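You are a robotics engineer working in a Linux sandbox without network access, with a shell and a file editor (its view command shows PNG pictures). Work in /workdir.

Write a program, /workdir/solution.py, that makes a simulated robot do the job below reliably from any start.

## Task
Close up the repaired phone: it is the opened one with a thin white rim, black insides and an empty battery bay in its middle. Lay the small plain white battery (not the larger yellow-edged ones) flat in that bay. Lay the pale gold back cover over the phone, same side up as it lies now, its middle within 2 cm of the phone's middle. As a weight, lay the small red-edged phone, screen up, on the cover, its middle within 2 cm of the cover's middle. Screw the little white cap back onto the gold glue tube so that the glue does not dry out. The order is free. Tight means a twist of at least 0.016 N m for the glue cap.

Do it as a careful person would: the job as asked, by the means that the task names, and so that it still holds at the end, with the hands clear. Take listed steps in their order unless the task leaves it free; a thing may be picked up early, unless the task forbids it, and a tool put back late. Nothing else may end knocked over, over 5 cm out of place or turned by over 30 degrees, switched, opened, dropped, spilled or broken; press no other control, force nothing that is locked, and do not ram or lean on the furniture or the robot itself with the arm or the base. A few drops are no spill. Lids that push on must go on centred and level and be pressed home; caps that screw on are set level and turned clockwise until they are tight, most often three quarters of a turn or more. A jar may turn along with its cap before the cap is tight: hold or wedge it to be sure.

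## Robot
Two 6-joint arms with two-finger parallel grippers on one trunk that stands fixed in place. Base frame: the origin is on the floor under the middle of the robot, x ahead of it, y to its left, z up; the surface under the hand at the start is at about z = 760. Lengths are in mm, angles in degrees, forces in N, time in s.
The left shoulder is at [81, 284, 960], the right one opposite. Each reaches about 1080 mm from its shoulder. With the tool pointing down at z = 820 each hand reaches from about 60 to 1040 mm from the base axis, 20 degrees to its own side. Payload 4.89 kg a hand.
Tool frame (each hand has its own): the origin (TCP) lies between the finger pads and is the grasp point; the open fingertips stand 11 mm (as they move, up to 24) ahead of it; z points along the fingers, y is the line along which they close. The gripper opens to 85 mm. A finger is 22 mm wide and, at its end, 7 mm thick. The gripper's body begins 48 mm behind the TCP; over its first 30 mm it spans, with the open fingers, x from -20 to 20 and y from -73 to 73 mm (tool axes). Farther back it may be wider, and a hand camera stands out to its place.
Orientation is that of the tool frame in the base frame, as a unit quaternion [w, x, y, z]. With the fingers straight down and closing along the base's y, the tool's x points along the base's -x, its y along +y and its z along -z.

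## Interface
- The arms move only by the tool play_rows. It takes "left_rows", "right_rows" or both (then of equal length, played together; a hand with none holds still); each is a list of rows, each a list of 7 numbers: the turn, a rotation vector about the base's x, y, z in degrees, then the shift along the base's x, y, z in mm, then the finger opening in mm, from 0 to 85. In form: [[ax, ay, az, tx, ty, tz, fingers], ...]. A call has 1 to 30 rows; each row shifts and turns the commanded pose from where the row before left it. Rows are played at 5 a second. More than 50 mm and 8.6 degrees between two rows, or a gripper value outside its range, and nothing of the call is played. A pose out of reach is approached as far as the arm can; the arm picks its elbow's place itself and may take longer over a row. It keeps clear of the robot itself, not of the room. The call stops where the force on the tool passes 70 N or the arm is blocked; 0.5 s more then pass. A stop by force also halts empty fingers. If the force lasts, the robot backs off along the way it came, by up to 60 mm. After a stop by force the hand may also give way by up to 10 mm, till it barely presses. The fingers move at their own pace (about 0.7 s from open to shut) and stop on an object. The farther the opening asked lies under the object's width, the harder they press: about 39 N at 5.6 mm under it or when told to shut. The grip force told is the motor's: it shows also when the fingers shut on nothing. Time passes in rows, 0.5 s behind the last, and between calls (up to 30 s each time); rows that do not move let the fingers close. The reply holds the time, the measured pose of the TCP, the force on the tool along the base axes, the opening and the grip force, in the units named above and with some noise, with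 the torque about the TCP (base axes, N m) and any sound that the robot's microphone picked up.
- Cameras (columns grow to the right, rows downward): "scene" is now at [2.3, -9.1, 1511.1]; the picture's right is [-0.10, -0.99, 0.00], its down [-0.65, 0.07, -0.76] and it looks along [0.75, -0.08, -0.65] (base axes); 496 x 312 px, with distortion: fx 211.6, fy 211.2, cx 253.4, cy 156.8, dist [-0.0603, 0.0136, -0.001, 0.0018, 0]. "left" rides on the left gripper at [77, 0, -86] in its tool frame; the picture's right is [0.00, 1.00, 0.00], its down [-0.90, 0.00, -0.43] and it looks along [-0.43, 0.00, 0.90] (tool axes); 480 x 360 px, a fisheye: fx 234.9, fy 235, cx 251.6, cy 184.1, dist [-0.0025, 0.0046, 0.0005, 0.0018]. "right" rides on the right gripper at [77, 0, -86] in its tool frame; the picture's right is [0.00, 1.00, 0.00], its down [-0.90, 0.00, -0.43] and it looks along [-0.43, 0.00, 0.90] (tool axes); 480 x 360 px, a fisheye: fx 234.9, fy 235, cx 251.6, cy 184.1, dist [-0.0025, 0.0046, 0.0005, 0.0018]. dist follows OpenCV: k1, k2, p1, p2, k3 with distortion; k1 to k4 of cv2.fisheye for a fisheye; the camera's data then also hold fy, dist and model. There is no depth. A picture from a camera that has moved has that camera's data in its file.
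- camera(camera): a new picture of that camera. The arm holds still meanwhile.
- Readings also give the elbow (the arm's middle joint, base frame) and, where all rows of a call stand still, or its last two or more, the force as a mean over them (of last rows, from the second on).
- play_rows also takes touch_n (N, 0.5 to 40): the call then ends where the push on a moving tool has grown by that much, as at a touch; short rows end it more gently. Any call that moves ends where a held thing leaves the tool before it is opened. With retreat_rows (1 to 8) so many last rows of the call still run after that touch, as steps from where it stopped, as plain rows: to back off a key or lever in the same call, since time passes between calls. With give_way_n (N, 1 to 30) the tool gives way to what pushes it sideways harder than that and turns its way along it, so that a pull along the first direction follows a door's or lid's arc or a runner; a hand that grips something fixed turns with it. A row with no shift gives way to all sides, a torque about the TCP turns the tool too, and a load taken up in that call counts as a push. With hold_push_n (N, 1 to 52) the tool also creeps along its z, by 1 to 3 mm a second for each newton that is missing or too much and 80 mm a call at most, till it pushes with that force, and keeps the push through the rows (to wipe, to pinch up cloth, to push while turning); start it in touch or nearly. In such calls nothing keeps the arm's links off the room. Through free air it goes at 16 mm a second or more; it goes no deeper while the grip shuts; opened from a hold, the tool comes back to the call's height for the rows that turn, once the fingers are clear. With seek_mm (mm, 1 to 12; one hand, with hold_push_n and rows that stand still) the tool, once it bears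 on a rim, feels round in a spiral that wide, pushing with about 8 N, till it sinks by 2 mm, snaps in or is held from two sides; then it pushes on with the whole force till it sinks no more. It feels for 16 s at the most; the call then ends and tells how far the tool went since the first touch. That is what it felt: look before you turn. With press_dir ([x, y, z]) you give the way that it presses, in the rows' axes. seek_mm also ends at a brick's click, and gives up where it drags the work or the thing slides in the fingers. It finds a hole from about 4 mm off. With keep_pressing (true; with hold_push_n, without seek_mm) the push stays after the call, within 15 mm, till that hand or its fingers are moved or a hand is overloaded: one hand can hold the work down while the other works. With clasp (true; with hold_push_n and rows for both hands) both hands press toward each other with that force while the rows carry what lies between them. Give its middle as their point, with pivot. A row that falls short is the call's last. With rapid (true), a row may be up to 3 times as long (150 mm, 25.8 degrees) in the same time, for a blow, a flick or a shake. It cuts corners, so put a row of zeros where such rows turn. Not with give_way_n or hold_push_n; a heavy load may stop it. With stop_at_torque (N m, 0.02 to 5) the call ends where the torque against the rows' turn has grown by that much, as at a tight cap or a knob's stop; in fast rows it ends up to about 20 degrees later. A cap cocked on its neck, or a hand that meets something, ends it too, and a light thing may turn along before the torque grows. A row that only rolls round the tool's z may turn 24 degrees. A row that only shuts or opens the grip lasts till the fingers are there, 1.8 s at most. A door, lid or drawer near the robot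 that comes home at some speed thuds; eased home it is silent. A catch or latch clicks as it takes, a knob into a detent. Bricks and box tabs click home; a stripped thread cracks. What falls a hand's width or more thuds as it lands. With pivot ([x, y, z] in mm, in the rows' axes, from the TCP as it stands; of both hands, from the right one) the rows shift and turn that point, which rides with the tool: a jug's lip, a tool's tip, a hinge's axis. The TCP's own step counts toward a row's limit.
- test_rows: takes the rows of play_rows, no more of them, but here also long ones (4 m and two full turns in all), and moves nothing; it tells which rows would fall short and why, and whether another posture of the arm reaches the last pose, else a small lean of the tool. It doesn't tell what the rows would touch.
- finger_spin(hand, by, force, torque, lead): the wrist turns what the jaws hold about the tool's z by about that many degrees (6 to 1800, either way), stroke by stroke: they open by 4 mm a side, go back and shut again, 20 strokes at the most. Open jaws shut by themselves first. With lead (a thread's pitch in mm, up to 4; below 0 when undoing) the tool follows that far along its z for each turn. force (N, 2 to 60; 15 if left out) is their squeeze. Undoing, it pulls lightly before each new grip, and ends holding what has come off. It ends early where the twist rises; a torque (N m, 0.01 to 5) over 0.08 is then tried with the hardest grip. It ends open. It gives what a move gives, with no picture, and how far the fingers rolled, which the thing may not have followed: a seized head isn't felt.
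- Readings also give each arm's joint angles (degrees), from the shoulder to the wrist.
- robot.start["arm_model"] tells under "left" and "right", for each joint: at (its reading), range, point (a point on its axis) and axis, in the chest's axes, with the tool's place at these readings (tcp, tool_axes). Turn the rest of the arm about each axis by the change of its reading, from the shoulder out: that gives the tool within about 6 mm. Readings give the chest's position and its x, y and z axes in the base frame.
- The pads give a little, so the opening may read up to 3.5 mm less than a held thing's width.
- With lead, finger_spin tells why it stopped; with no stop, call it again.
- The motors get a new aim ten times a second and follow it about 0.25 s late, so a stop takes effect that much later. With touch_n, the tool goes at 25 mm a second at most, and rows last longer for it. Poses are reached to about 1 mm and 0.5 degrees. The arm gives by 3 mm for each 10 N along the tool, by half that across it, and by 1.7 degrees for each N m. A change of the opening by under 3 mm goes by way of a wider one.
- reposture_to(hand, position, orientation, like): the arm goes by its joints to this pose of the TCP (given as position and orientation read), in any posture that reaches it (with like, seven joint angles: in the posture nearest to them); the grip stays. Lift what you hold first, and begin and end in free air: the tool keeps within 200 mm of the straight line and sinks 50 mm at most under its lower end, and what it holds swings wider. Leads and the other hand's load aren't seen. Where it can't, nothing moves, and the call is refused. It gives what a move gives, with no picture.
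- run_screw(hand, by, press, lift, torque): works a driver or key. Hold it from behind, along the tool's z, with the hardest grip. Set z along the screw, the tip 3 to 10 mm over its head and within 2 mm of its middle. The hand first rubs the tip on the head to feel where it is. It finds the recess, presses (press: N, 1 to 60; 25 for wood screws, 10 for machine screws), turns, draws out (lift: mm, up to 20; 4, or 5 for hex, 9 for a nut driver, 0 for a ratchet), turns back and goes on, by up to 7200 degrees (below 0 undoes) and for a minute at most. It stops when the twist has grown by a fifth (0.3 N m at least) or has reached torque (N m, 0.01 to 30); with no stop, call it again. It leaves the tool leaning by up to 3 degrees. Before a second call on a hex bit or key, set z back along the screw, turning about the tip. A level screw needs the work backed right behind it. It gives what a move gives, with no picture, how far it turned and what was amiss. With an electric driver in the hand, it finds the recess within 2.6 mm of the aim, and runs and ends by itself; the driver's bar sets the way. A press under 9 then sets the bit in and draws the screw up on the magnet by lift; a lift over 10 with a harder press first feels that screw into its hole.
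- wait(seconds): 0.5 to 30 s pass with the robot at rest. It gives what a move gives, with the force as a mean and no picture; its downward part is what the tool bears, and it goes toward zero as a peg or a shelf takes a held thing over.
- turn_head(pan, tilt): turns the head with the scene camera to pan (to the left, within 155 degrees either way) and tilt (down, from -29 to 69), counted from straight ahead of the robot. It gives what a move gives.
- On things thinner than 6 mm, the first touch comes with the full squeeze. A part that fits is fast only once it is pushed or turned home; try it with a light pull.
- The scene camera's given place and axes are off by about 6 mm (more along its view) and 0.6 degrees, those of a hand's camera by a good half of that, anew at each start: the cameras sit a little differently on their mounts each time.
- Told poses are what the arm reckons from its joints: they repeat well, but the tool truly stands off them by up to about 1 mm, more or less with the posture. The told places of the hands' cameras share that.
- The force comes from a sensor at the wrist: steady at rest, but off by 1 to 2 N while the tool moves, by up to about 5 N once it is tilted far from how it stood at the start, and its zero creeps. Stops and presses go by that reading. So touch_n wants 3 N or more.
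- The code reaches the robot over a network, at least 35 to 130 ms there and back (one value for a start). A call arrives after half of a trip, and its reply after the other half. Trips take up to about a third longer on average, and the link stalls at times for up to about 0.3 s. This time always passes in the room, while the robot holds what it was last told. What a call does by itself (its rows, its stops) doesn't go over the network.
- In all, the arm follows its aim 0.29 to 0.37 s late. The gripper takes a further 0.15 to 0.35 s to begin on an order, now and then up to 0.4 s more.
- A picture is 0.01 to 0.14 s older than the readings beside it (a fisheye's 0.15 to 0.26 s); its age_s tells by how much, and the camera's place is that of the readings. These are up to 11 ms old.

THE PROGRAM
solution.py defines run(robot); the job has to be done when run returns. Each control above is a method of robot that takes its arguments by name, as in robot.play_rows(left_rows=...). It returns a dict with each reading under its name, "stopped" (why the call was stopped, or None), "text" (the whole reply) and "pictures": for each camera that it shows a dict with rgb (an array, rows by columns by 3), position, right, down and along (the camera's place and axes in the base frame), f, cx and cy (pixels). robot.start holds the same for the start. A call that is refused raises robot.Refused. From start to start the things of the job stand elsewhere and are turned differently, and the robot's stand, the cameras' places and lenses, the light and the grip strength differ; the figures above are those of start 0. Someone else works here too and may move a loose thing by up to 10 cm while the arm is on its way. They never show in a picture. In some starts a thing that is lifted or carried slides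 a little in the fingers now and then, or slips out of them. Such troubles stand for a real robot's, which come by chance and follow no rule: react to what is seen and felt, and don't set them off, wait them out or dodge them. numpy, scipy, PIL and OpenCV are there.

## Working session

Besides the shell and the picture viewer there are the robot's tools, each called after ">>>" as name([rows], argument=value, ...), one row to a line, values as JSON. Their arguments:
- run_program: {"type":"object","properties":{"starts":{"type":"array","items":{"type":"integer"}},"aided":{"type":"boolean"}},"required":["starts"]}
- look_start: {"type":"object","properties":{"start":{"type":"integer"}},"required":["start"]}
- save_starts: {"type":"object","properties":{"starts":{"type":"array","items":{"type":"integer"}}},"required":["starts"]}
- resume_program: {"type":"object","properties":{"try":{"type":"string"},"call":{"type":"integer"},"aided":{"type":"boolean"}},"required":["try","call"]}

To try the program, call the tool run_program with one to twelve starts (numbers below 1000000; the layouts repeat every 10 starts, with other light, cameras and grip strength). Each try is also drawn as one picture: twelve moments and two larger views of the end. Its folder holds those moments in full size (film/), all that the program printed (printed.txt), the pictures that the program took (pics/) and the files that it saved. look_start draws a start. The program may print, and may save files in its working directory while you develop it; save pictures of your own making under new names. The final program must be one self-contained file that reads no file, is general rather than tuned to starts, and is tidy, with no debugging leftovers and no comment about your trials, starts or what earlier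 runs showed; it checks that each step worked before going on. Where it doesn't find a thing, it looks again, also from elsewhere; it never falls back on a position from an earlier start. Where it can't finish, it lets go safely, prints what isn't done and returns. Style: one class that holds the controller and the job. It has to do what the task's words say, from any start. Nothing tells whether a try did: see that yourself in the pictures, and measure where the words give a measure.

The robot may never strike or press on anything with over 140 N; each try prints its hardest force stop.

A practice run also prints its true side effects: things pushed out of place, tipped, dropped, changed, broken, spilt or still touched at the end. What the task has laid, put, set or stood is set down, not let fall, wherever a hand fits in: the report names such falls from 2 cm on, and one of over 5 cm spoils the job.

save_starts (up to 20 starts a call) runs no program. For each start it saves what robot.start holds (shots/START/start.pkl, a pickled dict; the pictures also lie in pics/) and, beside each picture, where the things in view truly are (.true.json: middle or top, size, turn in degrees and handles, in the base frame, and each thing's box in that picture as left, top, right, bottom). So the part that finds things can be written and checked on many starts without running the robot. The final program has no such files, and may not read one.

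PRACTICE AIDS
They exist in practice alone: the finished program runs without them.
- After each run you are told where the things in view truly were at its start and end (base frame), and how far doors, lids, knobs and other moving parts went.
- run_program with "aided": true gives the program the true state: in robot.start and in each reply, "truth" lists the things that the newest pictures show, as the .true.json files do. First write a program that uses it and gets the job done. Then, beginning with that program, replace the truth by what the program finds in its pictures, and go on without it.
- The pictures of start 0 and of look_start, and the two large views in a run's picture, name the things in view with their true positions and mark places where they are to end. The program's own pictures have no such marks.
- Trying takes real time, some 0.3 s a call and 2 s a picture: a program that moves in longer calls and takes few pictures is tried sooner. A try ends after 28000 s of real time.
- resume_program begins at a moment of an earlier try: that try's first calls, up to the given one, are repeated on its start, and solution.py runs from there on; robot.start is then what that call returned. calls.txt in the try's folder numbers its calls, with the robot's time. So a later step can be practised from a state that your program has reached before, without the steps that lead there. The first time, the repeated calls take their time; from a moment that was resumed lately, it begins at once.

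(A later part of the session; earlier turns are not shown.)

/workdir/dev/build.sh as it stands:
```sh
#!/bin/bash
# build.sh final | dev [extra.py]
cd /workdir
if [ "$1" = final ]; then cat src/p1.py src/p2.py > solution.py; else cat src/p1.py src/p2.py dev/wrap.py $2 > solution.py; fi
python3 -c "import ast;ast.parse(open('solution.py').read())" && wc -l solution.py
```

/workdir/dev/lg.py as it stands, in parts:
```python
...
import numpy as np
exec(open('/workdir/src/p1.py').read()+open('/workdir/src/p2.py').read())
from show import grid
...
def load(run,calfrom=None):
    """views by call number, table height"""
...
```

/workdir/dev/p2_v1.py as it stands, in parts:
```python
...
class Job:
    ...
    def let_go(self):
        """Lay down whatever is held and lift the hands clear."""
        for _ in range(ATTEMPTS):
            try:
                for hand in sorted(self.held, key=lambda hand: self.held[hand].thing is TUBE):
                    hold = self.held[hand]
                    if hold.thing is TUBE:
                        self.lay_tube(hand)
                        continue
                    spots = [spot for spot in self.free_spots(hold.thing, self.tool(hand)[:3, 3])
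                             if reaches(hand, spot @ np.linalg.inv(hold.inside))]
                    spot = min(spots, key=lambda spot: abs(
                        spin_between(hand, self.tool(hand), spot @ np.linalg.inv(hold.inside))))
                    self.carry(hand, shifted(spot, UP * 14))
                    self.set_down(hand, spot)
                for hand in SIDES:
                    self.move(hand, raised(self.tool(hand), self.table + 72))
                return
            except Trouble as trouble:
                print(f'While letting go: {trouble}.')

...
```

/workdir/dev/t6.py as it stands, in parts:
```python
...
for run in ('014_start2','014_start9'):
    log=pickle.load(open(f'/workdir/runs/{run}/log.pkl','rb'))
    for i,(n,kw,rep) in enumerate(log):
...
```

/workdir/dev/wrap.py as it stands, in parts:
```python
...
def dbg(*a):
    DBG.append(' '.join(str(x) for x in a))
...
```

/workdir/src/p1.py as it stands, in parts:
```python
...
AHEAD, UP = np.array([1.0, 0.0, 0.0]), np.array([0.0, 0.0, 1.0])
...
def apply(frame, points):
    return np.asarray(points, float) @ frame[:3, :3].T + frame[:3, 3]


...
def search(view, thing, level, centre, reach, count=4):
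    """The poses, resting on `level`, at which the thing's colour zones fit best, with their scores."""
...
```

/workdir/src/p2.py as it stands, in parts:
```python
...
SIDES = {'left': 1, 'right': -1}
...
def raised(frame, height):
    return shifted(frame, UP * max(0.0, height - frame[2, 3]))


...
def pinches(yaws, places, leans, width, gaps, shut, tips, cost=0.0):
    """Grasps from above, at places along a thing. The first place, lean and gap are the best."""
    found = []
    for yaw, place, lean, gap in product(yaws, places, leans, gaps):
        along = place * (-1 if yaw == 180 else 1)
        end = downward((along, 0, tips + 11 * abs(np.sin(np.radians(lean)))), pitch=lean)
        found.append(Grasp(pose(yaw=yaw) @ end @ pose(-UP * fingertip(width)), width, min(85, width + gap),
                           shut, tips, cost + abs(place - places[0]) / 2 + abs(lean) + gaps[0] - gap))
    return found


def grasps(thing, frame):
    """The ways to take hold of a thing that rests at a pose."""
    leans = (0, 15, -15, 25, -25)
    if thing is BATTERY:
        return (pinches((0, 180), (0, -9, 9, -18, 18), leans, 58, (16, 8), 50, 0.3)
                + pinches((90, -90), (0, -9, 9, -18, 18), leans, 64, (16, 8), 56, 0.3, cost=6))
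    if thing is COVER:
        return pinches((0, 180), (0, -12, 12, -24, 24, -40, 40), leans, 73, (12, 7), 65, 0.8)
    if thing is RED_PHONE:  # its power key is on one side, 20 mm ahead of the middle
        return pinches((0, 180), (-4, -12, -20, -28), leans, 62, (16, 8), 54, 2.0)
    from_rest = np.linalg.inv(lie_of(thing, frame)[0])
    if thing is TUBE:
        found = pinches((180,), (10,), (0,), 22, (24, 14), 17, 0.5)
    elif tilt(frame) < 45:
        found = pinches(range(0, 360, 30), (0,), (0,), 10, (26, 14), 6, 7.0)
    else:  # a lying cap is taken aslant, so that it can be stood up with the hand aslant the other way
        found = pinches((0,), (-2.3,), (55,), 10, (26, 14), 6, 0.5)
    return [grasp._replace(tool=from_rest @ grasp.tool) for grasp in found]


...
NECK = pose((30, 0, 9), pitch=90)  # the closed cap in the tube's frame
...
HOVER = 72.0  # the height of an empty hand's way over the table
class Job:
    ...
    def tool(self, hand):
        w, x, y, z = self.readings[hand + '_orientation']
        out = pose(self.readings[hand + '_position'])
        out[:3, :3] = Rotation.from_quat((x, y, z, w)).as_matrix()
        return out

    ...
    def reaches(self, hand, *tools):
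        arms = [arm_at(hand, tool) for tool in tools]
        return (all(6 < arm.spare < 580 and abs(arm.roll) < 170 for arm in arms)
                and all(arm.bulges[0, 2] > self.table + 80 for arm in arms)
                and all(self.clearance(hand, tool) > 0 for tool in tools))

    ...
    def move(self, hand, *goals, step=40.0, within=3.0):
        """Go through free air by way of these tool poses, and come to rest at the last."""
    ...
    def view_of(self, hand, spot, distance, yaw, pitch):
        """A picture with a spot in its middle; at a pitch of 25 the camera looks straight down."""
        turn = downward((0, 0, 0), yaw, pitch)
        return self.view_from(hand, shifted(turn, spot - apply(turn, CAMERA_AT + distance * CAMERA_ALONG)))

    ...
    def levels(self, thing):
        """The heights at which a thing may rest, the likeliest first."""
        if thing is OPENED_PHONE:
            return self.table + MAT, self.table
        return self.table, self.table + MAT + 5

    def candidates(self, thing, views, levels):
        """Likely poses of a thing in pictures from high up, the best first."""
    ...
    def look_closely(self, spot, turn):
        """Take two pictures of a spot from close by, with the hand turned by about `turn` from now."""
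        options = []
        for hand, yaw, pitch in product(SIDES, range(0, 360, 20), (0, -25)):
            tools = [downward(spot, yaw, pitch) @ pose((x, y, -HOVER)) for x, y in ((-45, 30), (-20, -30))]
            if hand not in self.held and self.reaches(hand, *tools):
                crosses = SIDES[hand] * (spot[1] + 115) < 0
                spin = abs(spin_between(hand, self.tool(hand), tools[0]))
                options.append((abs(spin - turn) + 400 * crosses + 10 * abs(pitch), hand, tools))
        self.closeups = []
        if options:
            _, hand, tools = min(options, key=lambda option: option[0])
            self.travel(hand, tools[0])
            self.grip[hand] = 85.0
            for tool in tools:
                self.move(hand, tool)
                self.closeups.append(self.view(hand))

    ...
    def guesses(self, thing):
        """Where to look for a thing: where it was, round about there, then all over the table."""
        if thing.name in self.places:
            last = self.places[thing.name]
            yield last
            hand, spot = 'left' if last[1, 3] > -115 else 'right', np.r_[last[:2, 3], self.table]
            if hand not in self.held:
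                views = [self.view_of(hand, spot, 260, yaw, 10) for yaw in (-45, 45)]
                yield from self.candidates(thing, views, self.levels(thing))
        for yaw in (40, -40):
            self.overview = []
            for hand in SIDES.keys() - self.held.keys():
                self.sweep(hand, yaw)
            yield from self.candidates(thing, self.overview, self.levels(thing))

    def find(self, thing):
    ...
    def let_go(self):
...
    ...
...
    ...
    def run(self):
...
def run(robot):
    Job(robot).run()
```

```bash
        others = [(other, self.places[other.name]) for other in THINGS
                  if other is not thing and other.name in self.places]
        return min([gap_to(other, frame, points) for other, frame in others
                    if corners(other, frame)[:, 2].max() > points[:, 2].min() + 2.5], default=999.0)

    def free_spots(self, thing, near):
        """Poses for a thing at a spot of the cloth where it has room, turned every way."""
        edge = self.table_edge[0, 3]
        spots = np.array(list(product(edge + np.arange(110, 291, 30), range(-150, 201, 35), [self.table])))
        best = max(spots, key=lambda spot: min(115, self.room(thing, spot[None]))
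                   - 0.05 * np.linalg.norm(spot[:2] - near[:2]))
        return [pose(best, yaw) for yaw in range(0, 360, 45)]

    def grasp_cost(self, thing, frame, grasp):
        """A grasp is the worse where the fingers lack room, stand at unlike heights or missed before."""
        take = frame @ grasp.tool
        cost = grasp.cost + 10 * max(0.0, 4 - self.room(thing, finger_prints(take, grasp.opening)))
        cost += 200 * abs(take[2, 1])
        cost += sum(40 * np.exp(-apart(take, tool) / 15) * abs(take[:3, 1] @ tool[:3, 1])
                    for tool in self.missed.get(thing.name, ()))
        if thing is BATTERY:  # so thin that, lying aslant, it is best taken at its higher end
            cost -= 15 * np.clip(frame[2, :2] @ grasp.tool[:2, 3], -1, 1)
        return cost

    def plan(self, thing, frame, goals, hands=tuple(SIDES)):
        """The best hand, grasp and goal to bring a thing from its pose to one of the goals, or None."""
        best, least = None, np.inf
        costed = [(self.grasp_cost(thing, frame, grasp), grasp) for grasp in grasps(thing, frame)]
        for (cost, grasp), hand, goal in product(sorted(costed, key=lambda item: item[0]), hands, goals):
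            if cost >= least:
                break
            take, lay = frame @ grasp.tool, goal @ grasp.tool
            if self.reaches(hand, take, lay, *(raised(tool, self.table + HOVER) for tool in (take, lay))):
                cost += (abs(spin_between(hand, take, lay)) + abs(arm_at(hand, take).roll)) / 50
                cost += apart(take, self.tool(hand)) / 100 + max(0.0, 8 - self.clearance(hand, take))
                if cost < least:
                    best, least = (hand, grasp, goal), cost
        return best

    def pick(self, hand, thing, frame, grasp):
        """Take hold of a thing. The fingertips feel for the surface first, to grip at the right depth."""
        take = frame @ grasp.tool
        dip = grasp.tips - take[2, 2] * (fingertip(grasp.width) - fingertip(grasp.opening))
        height = corners(thing, frame)[:, 2].max() - finger_prints(take, grasp.opening)[:, 2].min()
        self.travel(hand, raised(take, self.table + HOVER))
        self.grip[hand] = grasp.opening
        self.move(hand, shifted(take, UP * (max(height, 10) + 5)), step=20, within=0.7)
        touched = self.lower(hand, self.tool(hand)[2, 3] - take[2, 3] + dip + 3.5)
        rise = max(-1.5, self.tool(hand)[2, 3] + dip - take[2, 3]) if touched else 0.0
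        self.move(hand, shifted(take, UP * rise), within=0.5)

        seen, met = fit_about([self.view(hand)], thing, frame, (4, 4, 0.5, 0.5, 0.5, 3), 7, self.covers(thing))
        if met < 0.45 or apart(seen, frame) > 4:
            raise Trouble(f'the {thing.name} is not where it was')
        self.missed.setdefault(thing.name, []).append(take)
        if grasp.tips + rise > thing.size[2] - 0.8:
            raise Trouble(f'the fingers cannot get down beside the {thing.name}')
        self.move(hand, shifted(take, (*(seen - frame)[:2, 3], rise)), within=0.7)
        self.fingers(hand, grasp.shut)
        if abs(self.readings[hand + '_opening'] - grasp.width) > (grasp.width - grasp.shut) / 2:
            self.fingers(hand, grasp.opening)
            raise Trouble(f'the fingers missed the {thing.name}')
        inside = relative(self.tool(hand), seen)
        inside[1, 3] = np.linalg.inv(grasp.tool)[1, 3]  # shutting centres it between the fingers
        self.held[hand] = Hold(thing, inside, grasp)
        del self.places[thing.name], self.missed[thing.name]

    def carry(self, hand, goal):
        """Bring a held thing to a pose, keeping it just over the other things."""
        thing, inside, _ = self.held[hand]
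        tool = goal @ np.linalg.inv(inside)
        tops = [corners(other, self.places[other.name])[:, 2].max()
                for other in THINGS if other.name in self.places]
        hang = max(end[2, 3] - corners(thing, end @ inside)[:, 2].min() for end in (self.tool(hand), tool))
        self.travel(hand, tool, max(tops + [self.table + 21]) + 12 + hang)

    def check_hold(self, hand):
        """Measure how a held thing sits in the fingers. Gives the picture."""
        hold, view = self.held[hand], self.view(hand)
        if hold.thing is not CAP:
            lengthwise = abs(hold.inside[1, 1]) > 0.5
            slack = (4, 1, 3, 1, 4, 1) if lengthwise else (1, 4, 3, 4, 1, 1)
            frame, met = fit_about([view], hold.thing, self.held_pose(hand), slack, 7)
            if met < 0.4:
                raise Trouble(f'the {hold.thing.name} does not sit well in the fingers')
            self.held[hand] = hold._replace(inside=relative(view.tool, frame))
        return view

    def set_down(self, hand, goal):
        """Lower a held thing onto its goal till it touches, let go of it and lift the hand off."""
        thing, inside, grasp = self.held[hand]
        tool = goal @ np.linalg.inv(inside)
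        self.move(hand, raised(tool, self.tool(hand)[2, 3]), shifted(tool, UP * 9), step=15, within=0.5)
        if not self.lower(hand, 19):
            self.lower(hand, MAT + 10)
        self.places[thing.name] = self.held_pose(hand)
        del self.held[hand]
        self.fingers(hand, min(85, grasp.width + 10))
        self.move(hand, shifted(self.tool(hand), UP * 25), step=10)

    def bring(self, thing, goals, base=None):
        """Take a thing and lay it at one of the goals, or else where the other hand can take it on."""
        frame = self.places[thing.name]
        plan = self.plan(thing, frame, goals)
        if plan is None:
            plan, base = self.plan(thing, frame, self.free_spots(thing, (560, 30))), None
        if plan is None:
            raise Trouble(f'the {thing.name} is out of reach')
        hand, grasp, goal = plan
        self.pick(hand, thing, frame, grasp)
        self.lay(hand, goal, base)

    def lay(self, hand, goal, base=None):
        """Carry a held thing to its goal and set it down; `base` is the thing that it is to lie on."""
        thing = self.held[hand].thing
        aside = 55 if thing is COVER and base is not None else 0  # from right above it hides the phone
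        self.carry(hand, shifted(goal, (0, aside, 14)))
        view = self.check_hold(hand)
        if base is not None:
            before, covers = self.places[base.name], self.covers(base) + [(thing, self.held_pose(hand))]
            now, met = fit([view], base, before, (2, 2, 0.3, 0.3, 0.3, 1), covers, reach=3.0)
            if met < 0.35:
                raise Trouble(f'the {base.name} is not where it was')
            self.places[base.name] = now
            goal = levelled(now) @ relative(levelled(before), goal)
        self.set_down(hand, goal)

    def let_go(self):
        """Lay down whatever is held and lift the hands clear. Tells that it is done."""
        if apart(self.tool('left'), self.tool('right')) < 170:
            self.withdraw(min(SIDES, key=lambda hand: self.tool(hand)[2, 2]))
        for hand in sorted(self.held, key=lambda hand: self.held[hand].thing is TUBE):
            thing, inside, _ = self.held[hand]
            if thing is TUBE:
                self.lay_tube(hand)
                continue
            tools = [spot @ np.linalg.inv(inside) for spot in self.free_spots(thing, self.tool(hand)[:3, 3])]
            tool = min(tools, key=lambda tool: abs(spin_between(hand, self.tool(hand), tool))
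                       + 360 * (not self.reaches(hand, tool)))
            self.carry(hand, shifted(tool @ inside, UP * 14))
            self.set_down(hand, tool @ inside)
        for hand in SIDES:
            self.move(hand, raised(self.tool(hand), self.table + HOVER))
        return True

    # ----- the phone

    def overlap(self, thing, other):
        """Whether, seen from above, two things overlap where they were seen last."""
        if thing.name not in self.places or other.name not in self.places:
            return False
        shares = np.array(list(product(np.linspace(-0.5, 0.5, 5), repeat=3)))
        return gap_to(other, self.places[other.name], apply(self.places[thing.name], shares * thing.size)) == 0

    def seat(self, thing):
        seat = SEATS[thing.name]
        return levelled(self.places[seat.base.name]) @ seat.frame

    def seated(self, thing):
        """Whether a thing was in its place in the stack when it was seen last."""
        seat = SEATS[thing.name]
        if thing.name not in self.places or seat.base.name not in self.places:
            return False
        error = relative(self.seat(thing), self.places[thing.name])
        askew = abs(wrap(2 * heading(error[:3, 0]))) / 2
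        return (max(np.linalg.norm(error[:2, 3]), askew - 1) < seat.off
                and tilt(error) < seat.tilt and abs(error[2, 3]) < 4)

    def stack_up(self, thing):
        goals = [self.seat(thing) @ pose(yaw=yaw) for yaw in ((0,) if thing is BATTERY else (0, 180))]
        self.bring(thing, goals, SEATS[thing.name].base)

    def set_aside(self, thing):
        self.bring(thing, self.free_spots(thing, self.places[thing.name][:3, 3]))

    def close_phone(self):
        """Check the stack from the bottom up and mend the first fault. Tells whether there was none."""
        if not self.overlap(COVER, OPENED_PHONE):
            self.find(OPENED_PHONE)
            self.find(BATTERY)
            if not self.seated(BATTERY):
                self.stack_up(BATTERY)
                return False
        self.find(COVER)
        if self.seated(COVER) and self.seated(BATTERY):
            self.find(RED_PHONE)
            if self.seated(RED_PHONE):
                return True
            self.stack_up(RED_PHONE)
        elif self.overlap(RED_PHONE, COVER):
            self.find(RED_PHONE)
            self.set_aside(RED_PHONE)
        elif self.overlap(COVER, OPENED_PHONE) or self.places[COVER.name][2, 3] > self.table + MAT + 3:
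            self.set_aside(COVER)
        elif self.seated(BATTERY):
            self.stack_up(COVER)
        return False

    # ----- the glue

    def stand_tube(self, hand):
        """Hold the tube upright in front of the robot, with the hand pointing back at it."""
        at, yaw = np.array([self.table_edge[0, 3] + 160, 30 * SIDES[hand], self.table + 100]), 25 * SIDES[hand]
        at[0] = min(at[0], 560)
        self.carry(hand, downward(at - UP * 55, yaw) @ self.held[hand].inside)
        self.check_hold(hand)
        tool = downward(at, yaw, 90)
        axis = (tool @ self.held[hand].inside)[:3, 0]
        tool[:3, :3] = Rotation.from_rotvec(np.cross(axis, UP)).as_matrix() @ tool[:3, :3]
        self.move(hand, tool)
        self.check_hold(hand)

    def lay_tube(self, hand):
        """Lay the held tube back where it came from."""
        tool = self.tool(hand)
        if tool[2, 2] > -0.8:
            self.move(hand, downward((*tool[:2, 3], self.table + 55), yaw_of(tool)))
        goal = self.tube_home @ lie_of(TUBE, self.held_pose(hand))[0]
        self.carry(hand, shifted(goal, UP * 14))
        self.set_down(hand, goal)

    def withdraw(self, hand):
        """Lift a hand off the upright tube and take it aside."""
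        if hand not in self.held:
            self.fingers(hand, 30)
        above = raised(self.tool(hand), self.table + 195)
        self.move(hand, above, step=15)
        self.move(hand, downward((540, 280 * SIDES[hand], above[2, 3]), yaw_of(above)))

    def find_neck(self, hand, holder, yaw):
        """Where the rim of the closed cap belongs on the upright tube, seen from above."""
        guess, views = pose((self.held_pose(holder) @ NECK)[:3, 3]), []
        above = downward(guess[:3, 3] + UP * 58, yaw)
        self.move(hand, downward((*self.tool(hand)[:2, 3], above[2, 3]), yaw))
        for x in (-70, -40):
            self.move(hand, above @ pose((x, 0, 0)))
            views.append(self.view(hand))
        tip = NOZZLE if hand in self.held else CAP
        neck, met = fit_about(views, tip, guess, (4, 4, 1, 0.3, 0.3, 0.3), 4)
        if met < 0.4:
            raise Trouble(f'the {tip.name} was not found on the upright tube')
        return pose(neck[:3, 3])

    def seat_cap(self, hand, closed):
        """Lower the held cap over the nozzle. If it stands on the needle, try a little to the side."""
        for offset in ((0, 0), (2, 0), (-2, 0), (0, 2), (0, -2), (4, 0), (-4, 0)):
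            self.move(hand, shifted(closed @ pose((*offset, 0)), UP * 26), step=15, within=0.4)
            if self.lower(hand, 32) and self.tool(hand)[2, 3] < closed[2, 3] + 9:
                return
            self.move(hand, raised(self.tool(hand), closed[2, 3] + 26), step=10)
        raise Trouble('the cap does not go onto the neck')

    def grip_cap(self, hand, closed):
        """Take hold of the cap that sits on the upright tube."""
        self.grip[hand] = 30.0
        self.move(hand, shifted(closed, UP * 26), step=15, within=0.4)
        if self.lower(hand, 24):
            raise Trouble('the fingers cannot get down beside the glue cap')
        self.fingers(hand, 6)
        if self.readings[hand + '_opening'] < 8:
            raise Trouble('the fingers missed the glue cap')

    def tighten(self, hand):
        """Start the cap on its thread, then turn it till it holds against the twist twice in a row."""
        self.play(hand, [(0, 0, -8, 0, 0, 0)] * 23, hold_push_n=2.5)
        self.held.pop(hand, None)
        for _ in range(5):
            stopped = self.call(self.robot.finger_spin, hand=hand, by=540, force=15, torque=0.05, lead=1)
            if 'twist' in stopped and abs(self.readings['fingers rolled']) < 15:
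                self.cap_tight = True
                return
        raise Trouble('the cap does not get tight')

    def turn_tube(self, hand, holder):
        """Turn the upright tube half round by its cap, so that its label is on top when it lies again."""
        self.fingers(hand, 6)
        tube, grasp = self.held_pose(holder), self.held.pop(holder).grasp
        self.held[hand] = Hold(TUBE, relative(self.tool(hand), tube), grasp._replace(width=10, shut=6))
        self.fingers(holder, grasp.opening)
        self.move(hand, self.tool(hand) @ pose(yaw=180), within=1.0)
        self.fingers(holder, grasp.shut)
        self.held[holder] = Hold(TUBE, relative(self.tool(holder), self.held_pose(hand)), grasp)
        del self.held[hand]

    def screw_on(self, hand, holder, on_back):
        """With the tube upright in one hand, close it with the other."""
        yaw = yaw_of(self.tool(holder)) + 130
        neck = self.find_neck(hand, holder, yaw)
        if hand in self.held:
            closed = downward((0, 0, 0), yaw)
            self.seat_cap(hand, shifted(closed, (neck - closed @ self.held[hand].inside)[:3, 3]))
        else:
            self.grip_cap(hand, neck @ pose(yaw=yaw) @ grasps(CAP, neck)[0].tool)
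        if not self.cap_tight:
            self.tighten(hand)
        if on_back:
            self.turn_tube(hand, holder)
        self.withdraw(hand)

    def close_glue(self):
        """Check that the tube is closed and lies as it did, or work toward that. Tells whether it did."""
        tube = self.find(TUBE)
        tip = apply(tube @ NECK, [(x * np.sign(tube[2, 2]), y, z) for x in (-4,) for y in (-2.5, 2.5)
                                  for z in (3, 8, 13, 18)])
        capped, on_back = colour_share(self.closeups, tip, 'white') > 0.4, tilt(tube) > 90
        self.cap_tight &= capped
        home = self.tube_home
        if home is None:
            home = pose((*tube[:2, 3], self.table), heading(tube[:3, 0]))
        if self.cap_tight and not on_back:
            if apart(tube, home) < 20 and angle_between(tube[:3, 0], home[:3, 0]) < 18:
                return True
            self.bring(TUBE, [home])
            return False

        goals = [home @ lie_of(TUBE, tube)[0]]
        plan = self.plan(TUBE, tube, goals, ['left']) or self.plan(TUBE, tube, goals, ['right'])
        if plan is None:
            self.tube_home = home
            self.bring(TUBE, goals)
            return False
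        holder, hand = plan[0], OTHER[plan[0]]
        if not capped and not self.take_cap(hand):
            return False
        self.pick(holder, TUBE, tube, plan[1])
        self.tube_home = home
        self.stand_tube(holder)
        self.screw_on(hand, holder, on_back)
        self.lay_tube(holder)
        return False

    def take_cap(self, hand):
        """Take the cap and hold it ready, or first stand it where this hand can. Tells whether it is held."""
        cap = self.find(CAP)
        ready = [pose((560, 280 * SIDES[hand], self.table + 33), yaw) for yaw in range(0, 360, 30)]
        plan = self.plan(CAP, cap, ready, [hand]) if tilt(cap) < 45 else None
        if plan is None:
            self.bring(CAP, self.free_spots(CAP, (560, 30)))
            return False
        self.pick(hand, CAP, cap, plan[1])
        self.carry(hand, plan[2])
        return True

    # ----- all of it

    def rest(self):
        for hand in SIDES:
            self.park(hand)
        return True

    def achieve(self, step, rounds):
        """Repeat a step till it tells that its aim is met. After any trouble, it begins empty-handed."""
        troubled = False
        for _ in range(rounds):
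            try:
                if troubled:
                    self.let_go()
                while self.fallen:
                    self.find(self.fallen.pop())
                troubled = False
                if step():
                    return True
            except Trouble as trouble:
                print(f'{str(trouble).capitalize()}.')
                troubled = True
        return step != self.let_go and self.achieve(self.let_go, 5) and False

    def run(self):
        done = dict.fromkeys(('closing the phone and weighting it', 'capping the glue tube'), False)
        if self.achieve(self.survey, 3):
            for aim, step in zip(done, (self.close_phone, self.close_glue)):
                done[aim] = self.achieve(step, 20)
            self.achieve(self.rest, 3)
        undone = [aim for aim in done if not done[aim]]
        print(f'Not done: {"; ".join(undone)}.' if undone else 'All done.')


def run(robot):
    Job(robot).run()
EOF
sed -i 's/^from collections import namedtuple/from collections import namedtuple\nfrom itertools import product/' src/p1.py
python3 - <<'EOF'
s=open('/workdir/dev/wrap.py').read()
s=s.replace("""    if who not in ('recognise', 'candidates', '<genexpr>'):""","""    if who not in ('recognise', 'candidates', '<genexpr>', '<listcomp>', 'fit_about'):""")
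s=s.replace("tracem('pick'","""trace('fit_about', lambda o, v, th, g, *a: f'  about {th.name} met {o[1]:.2f} d={short(relative(g, o[0]))}')
trace('colour_share', lambda o, *a: f'  share {o:.2f}')
tracem('find_borders', lambda s, o: f'borders {short(s.curtain)[:4]} {short(s.table_edge)[:4]}')
tracem('pick'""",1)
s=s.replace("f'neck {o}'","f'neck {o[:3,3]}'")
s=s.replace("""            if rep.get('stopped') and""","""            if 'leant' in rep.get('text', '') or 'struck' in rep.get('text', ''): dbg('  LEANT', [l for l in rep['text'].split('\\n') if 'leant' in l or 'struck' in l])
            if rep.get('stopped') and""")
open('/workdir/dev/wrap.py','w').write(s)
EOF
dev/build.sh dev; python3 - <<'EOF'
import sys; sys.path[:0]=['/workdir/dev']
from lg import *
import time
class R: start={'left_position':[600,300,1000],'left_orientation':[0,0,1,0],'right_position':[600,-300,1000],'right_orientation':[0,0,1,0]}
j=Job(R); j.curtain=pose((690,612,760),75); j.table_edge=pose((460,0,760),180)
j.places={OPENED_PHONE.name:pose((924,227,772))}
for at in ((776,436),(776,480),(776,520),(700,540),(538,233)):
  for yaw in (68,20):
    t=time.time(); f=pose((*at,760),yaw); p=j.plan(BATTERY,f,[j.seat(BATTERY)])
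    print(at,yaw,None if p is None else (p[0],short(p[1].tool),round(j.clearance(p[0],f@p[1].tool))),round(time.time()-t,2))
print(short(grasps(CAP,pose()@CAP.lies[1][0])[0].tool), short(grasps(TUBE,pose())[0].tool), short(grasps(RED_PHONE,pose())[0].tool),short(grasps(RED_PHONE,pose())[-10].tool))
print(short(downward((0,0,0),25,90)), short(downward((0,0,0),25)@pose(pitch=90)))
EOF
```

```text
1446 solution.py
(776, 436) 68 ('left', array([ -0. ,   0. ,  19.5, 180. ,   0. , 180. ]), 8) 0.06
(776, 436) 20 ('left', array([ -0. ,   0. ,  19.5, 180. ,   0. , 180. ]), 8) 0.05
(776, 480) 68 ('left', array([ -5. ,   0. ,  21.6, 180. ,  15. , 180. ]), 29) 0.07
(776, 480) 20 ('left', array([ -5. ,   0. ,  21.6, 180. ,  15. , 180. ]), 11) 0.06
(776, 520) 68 ('left', array([-14. ,   0. ,  21.6, 180. ,  15. , 180. ]), 7) 0.09
(776, 520) 20 ('left', array([-17.1,   0. ,  22.3, 180. ,  25. , 180. ]), 7) 0.12
(700, 540) 68 ('left', array([ -5. ,   0. ,  21.6, 180. ,  15. , 180. ]), 9) 0.07
(700, 540) 20 ('left', array([-23. ,   0. ,  21.6, 180. ,  15. , 180. ]), 3) 0.11
(538, 233) 68 ('left', array([ -0. ,   0. ,  19.5, 180. ,   0. , 180. ]), 223) 0.04
(538, 233) 20 ('left', array([ -0. ,   0. ,  19.5, 180. ,   0. , 180. ]), 223) 0.04
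[-18.9   0.   26.3 180.   38.4 180. ] [ 10.   -0.   24.3  -0.    0.  180. ] [ -4.    0.   20.2 180.    0.  180. ] [-28.    0.   20.2  -0.    0.  180. ]
[  0.   0.   0.  25. -90.   0.] [  0.   0.   0.  25. -90.   0.]<sys>:0: UserWarning: Gimbal lock detected. Setting third angle to zero since it is not possible to uniquely determine all angles.
```

```bash
cd /workdir && cat > dev/ed.py <<'EOF'
class Ed:
    def __init__(s,p): s.p=p; s.s=open(p).read()
    def __call__(s,a,b):
        assert s.s.count(a)==1,(s.s.count(a),a)
        s.s=s.s.replace(a,b); open(s.p,'w').write(s.s)
p1=Ed('/workdir/src/p1.py'); p2=Ed('/workdir/src/p2.py')
EOF
python3 - <<'EOF'
import sys; sys.path[:0]=['/workdir/dev']
from ed import *
p2("""        along = place * (-1 if yaw == 180 else 1)
""","""        along = place * (-1 if yaw == 180 else 1) - 7 * np.sign(lean)  # a leaning finger grips with a corner
""")
p2("pinches((0,), (-2.3,), (55,)","pinches((0,), (2.5,), (55,)")
p2("""            if hand not in self.held and self.reaches(hand, *tools):""","""            if self.reaches(hand, *tools):""")
p2("""            if hand not in self.held:
                views = [self.view_of(hand, spot, 260, yaw, 10) for yaw in (-45, 45)]
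                yield from self.candidates(thing, views, self.levels(thing))
""","""            views = [self.view_of(hand, spot, 260, yaw, 10) for yaw in (-45, 45)]
            yield from self.candidates(thing, views, self.levels(thing))
""")
p2("for hand in SIDES.keys() - self.held.keys():","for hand in SIDES:")
p2("""        at, yaw = np.array([self.table_edge[0, 3] + 160, 30 * SIDES[hand], self.table + 100]), 25 * SIDES[hand]
        at[0] = min(at[0], 560)
""","""        at, yaw = np.array([560, 30 * SIDES[hand], self.table + 100]), 25 * SIDES[hand]
""")
p2("""        \"\"\"Lay down whatever is held and lift the hands clear. Tells that it is done.\"\"\"""","""        \"\"\"Lay down whatever is held and lift the hands clear.\"\"\"""")
p2("""            self.move(hand, raised(self.tool(hand), self.table + HOVER))
        return True
""","""            self.move(hand, raised(self.tool(hand), self.table + HOVER))
""")
a=p2.s.index("    def achieve("); b=p2.s.index("    def run(self)")
p2(p2.s[a:b],'''    def recover(self):
        for _ in range(6):
            try:
                return self.let_go()
            except Trouble as trouble:
                print(f'While letting go, {trouble}.')

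    def achieve(self, step, rounds):
        """Repeat a step, each time with empty hands, till it tells that its aim is met."""
        for _ in range(rounds):
            try:
                if self.held:
                    self.let_go()
                while self.fallen:
                    self.find(self.fallen.pop())
                if step():
                    return True
            except Trouble as trouble:
                print(f'{str(trouble).capitalize()}.')
                self.recover()
        return False

''')
p2("""        tip = apply(tube @ NECK, [(x * np.sign(tube[2, 2]), y, z) for x in (-4,) for y in (-2.5, 2.5)
                                  for z in (3, 8, 13, 18)])
""","""        tip = apply(tube @ NECK, list(product([0], (-2.5, 2.5), (3, 8, 13, 18)))) + UP * 3.5
""")
EOF
dev/build.sh dev
```

```text
1447 solution.py
```

>>> run_program(starts=[32,39,33,34], aided=true)

```text
start 32: the program ran to its end; ended at 950 s after 523 calls; force stops 0; side effects: none; picture: runs/015_start32/film.png
truly, at the start (base frame, mm): spare battery middle [516.0, 179.0, 762.0], turned 9.0 degrees; battery bay top [905.0, 126.0, 776.0], turned -90.0 degrees; back cover middle [654.0, 228.0, 763.0], turned -90.0 degrees; opened phone middle [924.0, 127.0, 776.0], turned -90.0 degrees; phone middle [515.0, -4.0, 765.0], turned -90.0 degrees; glue tube middle [769.0, -103.0, 769.0], turned -45.0 degrees; glue cap middle [770.0, -230.0, 771.0], turned -90.0 degrees; screw dish middle [765.0, -575.0, 767.0], turned -90.0 degrees; wallet flap middle [989.0, -305.0, 773.0], turned to 0.0 degrees (shut 178.0, open 0.0); bit wallet middle [995.0, -202.0, 778.0], turned -93.0 degrees; opening strip middle [929.0, -31.0, 772.0], turned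 -85.0 degrees
truly, at the end (base frame, mm): spare battery middle [910.0, 137.0, 778.0], turned -91.0 degrees; battery bay top [906.0, 134.0, 776.0], turned -91.0 degrees; back cover middle [654.0, 228.0, 763.0], turned -90.0 degrees; opened phone middle [925.0, 135.0, 776.0], turned -91.0 degrees; phone middle [515.0, -4.0, 765.0], turned -90.0 degrees; glue tube middle [768.0, -107.0, 769.0], turned -49.0 degrees; screw dish middle [765.0, -575.0, 767.0], turned -90.0 degrees
truly, parts that move: wallet flap turns from 178 (shut) to 0 (open) degrees: 0 at the start, 0 to 0 on the way, 0 at the end; tweezer leg turns from 0 (shut) to 3 (open) degrees: -0 at the start, -0 to -0 on the way, -0 at the end; swivel cap turns from 0 (shut) to 360 (open) degrees: 0 at the start, 0 to 0 on the way, 0 at the end; power key slides from 0 (shut) to 1 (open) mm: -0 at the start, -0 to -0 on the way, -0 at the end; clamp jaw turns from 0 (shut) to 20 (open) degrees: -0.2 at the start, -0.2 to -0.2 on the way, -0.2 at the end
The battery slipped out of the fingers.
The fingers missed the battery.
The fingers cannot get down beside the battery.
The fingers missed the battery.
The fingers missed the battery.
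The fingers cannot get down beside the battery.
The fingers cannot get down beside the battery.
The fingers missed the battery.
The left hand cannot get to its pose.
The left hand cannot get to its pose.
The left hand cannot get to its pose.
The left hand cannot get to its pose.
The left hand cannot get to its pose.
The left hand cannot get to its pose.
The left hand cannot get to its pose.
The left hand cannot get to its pose.
The left hand cannot get to its pose.
The left hand cannot get to its pose.
The left hand cannot get to its pose.
The left hand cannot get to its pose.
Not done: closing the phone and weighting it.
calls 524 t 950.3 cpu 81

start 39: the program ran to its end; ended at 574 s after 261 calls; force stops 0; side effects: none; picture: runs/015_start39/film.png
truly, at the start (base frame, mm): spare battery middle [776.0, 436.0, 762.0], turned -22.0 degrees; battery bay top [905.0, 226.0, 776.0], turned -90.0 degrees; back cover middle [538.0, 233.0, 763.0], turned -90.0 degrees; opened phone middle [924.0, 227.0, 776.0], turned -90.0 degrees; phone middle [635.0, -39.0, 765.0], turned -90.0 degrees; glue tube middle [769.0, -3.0, 769.0], turned -45.0 degrees; glue cap middle [770.0, -130.0, 771.0], turned -90.0 degrees; screwdriver middle [899.0, 325.0, 775.0], turned -155.0 degrees; speaker module middle [861.0, 227.0, 778.0], turned -90.0 degrees; screw dish middle [765.0, -475.0, 767.0], turned -90.0 degrees
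truly, at the end (base frame, mm): battery bay top [905.0, 226.0, 776.0], turned -90.0 degrees; back cover middle [924.0, 227.0, 783.0], turned -90.0 degrees; opened phone middle [924.0, 227.0, 776.0], turned -90.0 degrees; phone middle [924.0, 227.0, 786.0], turned -90.0 degrees; glue tube middle [770.0, -4.0, 769.0], turned -48.0 degrees; screw dish middle [765.0, -475.0, 767.0], turned -90.0 degrees
truly, parts that move: temperature dial turns from 0 (shut) to 120 (open) degrees: 0 at the start, 0 to 0 on the way, 0 at the end; tweezer leg turns from 0 (shut) to 3 (open) degrees: -0 at the start, -0 to -0 on the way, -0 at the end; swivel cap turns from 0 (shut) to 360 (open) degrees: 0 at the start, 0 to 0 on the way, 0 at the end; wallet flap turns from 178 (shut) to 0 (open) degrees: 0 at the start, 0 to 0 on the way, 0 at the end; power key slides from 0 (shut) to 1 (open) mm: -0 at the start, -0 to -0 on the way, -0 at the end; clamp jaw turns from 0 (shut) to 20 (open) degrees: -0.2 at the start, -0.2 to -0.2 on the way, -0.2 at the end
The battery slipped out of the fingers.
The glue tube slipped out of the fingers.
All done.
calls 262 t 574.5 cpu 47

start 33: the program ran to its end; ended at 2453 s after 1456 calls; force stops 0; side effects: none; picture: runs/015_start33/film.png
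truly, at the start (base frame, mm): spare battery middle [429.0, 331.0, 762.0], turned -144.0 degrees; battery bay top [805.0, 126.0, 776.0], turned -90.0 degrees; back cover middle [483.0, 57.0, 763.0], turned -90.0 degrees; opened phone middle [824.0, 127.0, 776.0], turned -90.0 degrees; phone middle [553.0, -157.0, 765.0], turned -90.0 degrees; glue tube middle [669.0, -103.0, 769.0], turned -45.0 degrees; glue cap middle [670.0, -230.0, 771.0], turned -90.0 degrees; screwdriver middle [799.0, 225.0, 775.0], turned -155.0 degrees; speaker module middle [761.0, 127.0, 778.0], turned -90.0 degrees; backless phone middle [928.0, 301.0, 783.0], turned -87.0 degrees; opening strip middle [829.0, -31.0, 772.0], turned -85.0 degrees; long phone frame middle [927.0, 299.0, 775.0], turned -85.0 degrees; board cover middle [868.0, 127.0, 778.0], turned -90.0 degrees; nylon spudger middle [929.0, 256.0, 774.0], turned -87.0 degrees; pry stick middle [939.0, 232.0, 773.0], turned -94.0 degrees; steel spudger middle [943.0, 245.0, 773.0], turned -90.0 degrees
truly, at the end (base frame, mm): spare battery middle [806.0, 120.0, 778.0], turned -90.0 degrees; battery bay top [803.0, 123.0, 776.0], turned -90.0 degrees; back cover middle [761.0, 130.0, 786.0], turned -89.0 degrees; opened phone middle [822.0, 125.0, 776.0], turned -90.0 degrees; phone middle [704.0, 128.0, 777.0], turned -90.0 degrees; glue tube middle [671.0, -104.0, 769.0], turned -47.0 degrees; screwdriver middle [799.0, 225.0, 775.0], turned -155.0 degrees; screw dish middle [665.0, -575.0, 767.0], turned -90.0 degrees; power key middle [724.0, 97.0, 781.0], slid to -0.0 (shut 0.0, open 1.0); board cover middle [867.0, 125.0, 778.0], turned -90.0 degrees; backless phone middle [928.0, 301.0, 783.0], turned -87.0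 degrees; long phone frame middle [927.0, 299.0, 775.0], turned -85.0 degrees; temperature dial middle [763.0, -678.0, 790.0], turned to 0.0 degrees (shut 0.0, open 120.0); nylon spudger middle [929.0, 256.0, 774.0], turned -87.0 degrees; pry stick middle [939.0, 232.0, 773.0], turned -94.0 degrees; pry lever middle [943.0, 218.0, 774.0], turned -97.0 degrees
truly, parts that move: tweezer leg turns from 0 (shut) to 3 (open) degrees: -0 at the start, -0 to -0 on the way, -0 at the end; swivel cap turns from 0 (shut) to 360 (open) degrees: 0 at the start, 0 to 0 on the way, 0 at the end; temperature dial turns from 0 (shut) to 120 (open) degrees: 0 at the start, 0 to 0 on the way, 0 at the end; wallet flap turns from 178 (shut) to 0 (open) degrees: 0 at the start, 0 to 0 on the way, 0 at the end; clamp jaw turns from 0 (shut) to 20 (open) degrees: -0.2 at the start, -0.2 to -0.2 on the way, -0.2 at the end; power key slides from 0 (shut) to 1 (open) mm: -0 at the start, -0 to -0 on the way, -0 at the end
The fingers missed the battery.
The fingers missed the battery.
The back cover slipped out of the fingers.
The back cover slipped out of the fingers.
The fingers missed the battery.
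The red phone slipped out of the fingers.
The back cover is out of reach.
The left hand was stopped: stopped in row 12 (left hand): the arm was blocked (forearm on something outside); the commanded pose is now the measured one.
The back cover is out of reach.
The back cover was not found.
The battery was not found.
The left hand was stopped: stopped in row 13 (left hand): the arm was blocked (forearm on something outside); the commanded pose is now the measured one.
The left hand was stopped: stopped in row 14 (left hand): the arm was blocked (forearm on something outside); the commanded pose is now the measured one.
The battery was not found.
The battery was not found.
The battery was not found.
The battery is not where it was.
The glue cap slipped out of the fingers.
The glue cap slipped out of the fingers.
The glue cap slipped out of the fingers.
The glue tube slipped out of the fingers.
The glue tube slipped out of the fingers.
The fingers missed the glue cap.
The glue tube slipped out of the fingers.
The glue tube slipped out of the fingers.
The glue cap slipped out of the fingers.
Not done: closing the phone and weighting it.
calls 1457 t 2453.4 cpu 180

start 34: the program ran to its end; ended at 2406 s after 1504 calls; force stops 0; side effects: none; picture: runs/015_start34/film.png
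truly, at the start (base frame, mm): spare battery middle [614.0, 154.0, 762.0], turned 70.0 degrees; battery bay top [805.0, 126.0, 776.0], turned -90.0 degrees; back cover middle [427.0, 101.0, 763.0], turned -90.0 degrees; opened phone middle [824.0, 127.0, 776.0], turned -90.0 degrees; phone middle [615.0, 62.0, 765.0], turned -90.0 degrees; glue tube middle [669.0, -103.0, 769.0], turned -45.0 degrees; glue cap middle [670.0, -230.0, 771.0], turned -90.0 degrees; screwdriver middle [799.0, 225.0, 775.0], turned -155.0 degrees; speaker module middle [761.0, 127.0, 778.0], turned -90.0 degrees; opening strip middle [829.0, -31.0, 772.0], turned -85.0 degrees; backless phone middle [928.0, 301.0, 783.0], turned -87.0 degrees; bit wallet middle [895.0, -202.0, 778.0], turned -93.0 degrees; long phone frame middle [927.0, 299.0, 775.0], turned -85.0 degrees; board cover middle [868.0, 127.0, 778.0], turned -90.0 degrees; wallet flap middle [889.0, -305.0, 773.0], turned to 0.0 degrees (shut 178.0, open 0.0); nylon spudger middle [929.0, 256.0, 774.0], turned -87.0 degrees
truly, at the end (base frame, mm): battery bay top [805.0, 126.0, 776.0], turned -90.0 degrees; back cover middle [824.0, 126.0, 783.0], turned -90.0 degrees; opened phone middle [824.0, 127.0, 776.0], turned -90.0 degrees; phone middle [823.0, 127.0, 786.0], turned -90.0 degrees; glue tube middle [671.0, -104.0, 769.0], turned -46.0 degrees; screw dish middle [665.0, -575.0, 767.0], turned -90.0 degrees; screwdriver middle [799.0, 225.0, 775.0], turned -155.0 degrees; temperature dial middle [763.0, -678.0, 790.0], turned to 0.0 degrees (shut 0.0, open 120.0); glue cap middle [701.0, -75.0, 769.0], turned 134.0 degrees
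truly, parts that move: wallet flap turns from 178 (shut) to 0 (open) degrees: 0 at the start, 0 to 0 on the way, 0 at the end; tweezer leg turns from 0 (shut) to 3 (open) degrees: -0 at the start, -0 to -0 on the way, -0 at the end; swivel cap turns from 0 (shut) to 360 (open) degrees: 0 at the start, 0 to 0 on the way, 0 at the end; temperature dial turns from 0 (shut) to 120 (open) degrees: 0 at the start, 0 to 0 on the way, 0 at the end; clamp jaw turns from 0 (shut) to 20 (open) degrees: -0.2 at the start, -0.2 to -0.2 on the way, -0.2 at the end; power key slides from 0 (shut) to 1 (open) mm: -0 at the start, -0 to -0 on the way, -0 at the end; clamp jaw turns from 0 (shut) to 20 (open) degrees: -0.2 at the start, -0.2 to -0.2 on the way, -0.2 at the end; clamp jaw turns from 0 (shut) to 20 (open) degrees: -0.2 at the start, -0.2 to -0.2 on the way, -0.2 at the end
The back cover was not found.
The battery was not found.
The battery was not found.
The battery was not found.
The battery was not found.
The battery was not found.
The battery was not found.
The battery was not found.
The battery was not found.
The battery was not found.
The battery was not found.
The battery was not found.
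The battery was not found.
The battery was not found.
The battery was not found.
The opened phone was not found.
The battery was not found.
Not done: closing the phone and weighting it.
calls 1505 t 2406.4 cpu 218
```

```bash
cd /workdir && cat > dev/tr.py <<'EOF'
"""dbg.txt merged with truth of aided runs: tr.py RUN from to"""
import sys,pickle,re
run=sys.argv[1]; a,b=int(sys.argv[2]),int(sys.argv[3])
log=pickle.load(open(f'/workdir/runs/{run}/log.pkl','rb'))
N={'spare battery':'bat','back cover':'cov','opened phone':'opn','phone':'red','glue tube':'tub','glue cap':'cap'}
last={}; ev={}
for i,(n,kw,rep) in enumerate(log):
    if isinstance(rep,dict) and rep.get('truth'):
        for t in rep['truth']:
            if t.get('name') in N:
                k=N[t['name']]; v=(tuple(t['middle']),t.get('turn_deg',t.get('turn')),t.get('tilt_deg',t.get('tilt')))
                if last.get(k)!=v: ev.setdefault(i,[]).append(f'{k}{v}'); last[k]=v
cur=0; done=set()
for l in open(f'/workdir/runs/{run}/dbg.txt'):
    m=re.search(r'\[(\d+)\] ',l[:12])
    if m: cur=int(m.group(1))
    if m:
        for i in sorted(ev):
            if i<=cur and i not in done:
                done.add(i)
                if a<=i<=b: print(f'    TRUE[{i}]',' '.join(ev[i]).replace(' ','').replace(')b',') b').replace(')c',') c').replace(')o',') o'))
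    if a<=cur<=b: print(re.sub(r' +',' ',l.rstrip())[:150])
EOF
python3 -c "
import pickle
log=pickle.load(open('runs/015_start32/log.pkl','rb')); print(log[0][2]['truth'][0])"; python3 dev/tr.py 015_start32 0 150
```

```text
{'name': 'spare battery', 'centre': [516.0, 179.0, 762.0], 'size': [58.0, 69.0, 4.0], 'yaw': 9.0, 'tilt': 0, 'foot_top_z': [760.0, 764.0]}Traceback (most recent call last):
  File "/workdir/dev/tr.py", line 11, in <module>
    k=N[t['name']]; v=(tuple(t['middle']),t.get('turn_deg',t.get('turn')),t.get('tilt_deg',t.get('tilt')))
                             ~^^^^^^^^^^
KeyError: 'middle'
```

```bash
cd /workdir && python3 - <<'EOF'
s=open('dev/tr.py').read()
s=s.replace("v=(tuple(t['middle']),t.get('turn_deg',t.get('turn')),t.get('tilt_deg',t.get('tilt')))","v='[%d,%d z%d-%d y%d t%d]'%(*t['centre'][:2],*t.get('foot_top_z',(0,0)),t['yaw'],t['tilt'])")
s=s.replace("""' '.join(ev[i]).replace(' ','').replace(')b',') b').replace(')c',') c').replace(')o',') o'))""","' '.join(ev[i]))")
open('dev/tr.py','w').write(s)
EOF
python3 dev/tr.py 015_start32 0 190
```

```text
 calibrate [ 0.7 0.4 3.5 0. 0.4 -0.2] 759.0 266
    TRUE[0] bat[516,179 z760-764 y9 t0] cov[654,228 z760-766 y-90 t0] opn[924,127 z772-779 y-90 t0] red[515,-4 z760-770 y-90 t0] tub[769,-103 z760-778 y-45 t90] cap[770,-230 z760-781 y-90 t0]
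[13] borders [610. 542. 759. 74.] [458. -60. 759. 180.]
 calibrate [ 3.2 1.8 6. -0.3 -0.1 -0.5] 759.4 431
    TRUE[35] red[1148,-283 z780-788 y-92 t0]
    TRUE[36] red[515,-4 z760-770 y-90 t0]
[42] lower 34.0 True z=782.3 tips=760.0 F=[-0.4, 1.0, 0.8]
[42] table felt 760.0
 calibrate [ 3.2 2.2 5.5 -0.3 -0.1 -0.4] 760.0 422
[46] lower 34.0 True z=782.1 tips=759.9 F=[-0.6, 0.3, 1.6]
[46] table felt 759.8
 calibrate [ 0.7 0.9 2.5 -0. 0.4 -0.2] 759.8 229
[46] survey opened phone[922.8 127.1 771.4 -0.2] battery[516.5 177.1 759.4 98.5] back cover[653.9 228.7 759.2 -0.1] red phone[514.9 -4.3 759. -0.1] gl
 recognise opened phone 0.83 [923.4 127.9 769.5 -0.2 -1.2 -0.1]
 recognise battery 1.00 [515.5 177.1 759.9 98.6 0. 0. ]
[59] lower 22.6 True z=775.0 tips=760.3 F=[0.1, -0.2, 0.7]
 about battery met 0.97 d=[-0.3 -1.1 -0.3 0.1 -0.2 -0. ]
[66] picked battery left [ 0. -0. 19.5 -0. 0. 180. ] open 58.1 F 26.9 tool [516.4 177.1 779.9 98.8 0. 179.8]
    TRUE[67] bat[902,125 z775-783 y-90 t3]
 [67] t=157.0 play_rows: stopped in row 16 (left hand): the held thing left the tool; the commanded pose is now the
 recognise battery 0.94 [899.7 124.8 776.3 -0.3 2.3 1.1]
 recognise opened phone 0.91 [923.5 127.5 771.6 0.1 0. 0. ]
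 recognise battery 1.00 [899.5 124.7 776.2 -0.3 2.2 1.2]
    TRUE[84] bat[903,125 z775-783 y-90 t3]
[84] lower 23.1 True z=793.1 tips=778.3 F=[-0.7, 0.1, 0.8]
 about battery met 0.88 d=[ 1.9 0.7 -0. 0.2 0.3 -0. ]
    TRUE[89] bat[903,129 z775-783 y-90 t2] opn[925,129 z772-779 y-90 t0]
    TRUE[90] bat[903,129 z775-783 y-90 t3]
[90] pick TROUBLE the fingers missed the battery
 recognise opened phone 0.83 [923.3 129.2 771.6 -0. 0. 0. ]
 recognise battery 0.98 [900.3 128.8 776.9 -0.2 2. -1.4]
[105] lower 23.7 True z=792.7 tips=780.1 F=[-0.8, 0.0, 1.2]
 about battery met 0.87 d=[ 0.9 -0.8 -0.3 -0.4 -0. 0. ]
[109] pick TROUBLE the fingers cannot get down beside the battery
 recognise opened phone 0.89 [923.7 128.9 771.8 0. 0. 0. ]
 recognise battery 1.00 [900.7 128.5 776.2 -0.4 1.8 0.5]
    TRUE[123] bat[903,129 z775-783 y-90 t2]
[123] lower 22.8 True z=793.6 tips=778.9 F=[-0.5, -0.3, 0.9]
 about battery met 1.00 d=[ 1.6 0.6 -0.1 0.2 0.3 -0.1]
    TRUE[124] bat[903,129 z775-783 y-90 t3]
    TRUE[129] bat[904,133 z775-783 y-90 t3] opn[925,132 z772-779 y-90 t0]
    TRUE[130] bat[904,133 z776-783 y-90 t2]
[130] pick TROUBLE the fingers missed the battery
 recognise opened phone 0.81 [923.4 131.7 771.6 0.1 0. 0. ]
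 recognise battery 0.94 [900.3 133.3 776.5 -0.1 2.8 0.3]
[143] lower 23.2 True z=794.2 tips=779.5 F=[-0.6, 0.6, 1.0]
 about battery met 0.98 d=[ 2.3 -0.3 -0.2 0.1 0.1 0. ]
    TRUE[147] bat[905,137 z775-783 y-91 t3] opn[925,135 z772-779 y-91 t0]
    TRUE[148] bat[904,137 z775-783 y-91 t2]
[148] pick TROUBLE the fingers missed the battery
 recognise opened phone 0.81 [923.9 135.1 771.6 -1.2 0. 0. ]
 recognise battery 0.94 [901.5 137.8 776.1 -1.5 2.8 0.1]
[162] lower 23.7 True z=793.3 tips=780.8 F=[-0.6, 0.0, 0.4]
 about battery met 0.93 d=[ 0.9 -3. 0. 0. 0. -0.1]
[164] pick TROUBLE the fingers cannot get down beside the battery
 recognise opened phone 0.89 [924.4 134.7 771.6 -1.1 0. 0. ]
 recognise battery 0.89 [901.6 137.2 776.4 -1.5 1.9 0.3]
    TRUE[176] bat[905,137 z775-783 y-91 t2]
[176] lower 23.3 True z=793.9 tips=779.2 F=[-0.7, 0.4, 1.0]
 about battery met 0.95 d=[ 1.2 0.7 -0.2 0.2 0.3 -0. ]
[180] pick TROUBLE the fingers cannot get down beside the battery
 recognise opened phone 0.83 [924.1 135. 771.6 -1.2 0. 0. ]
 recognise battery 0.97 [901.5 137.5 776.8 -1.4 2.1 -1.1]
```

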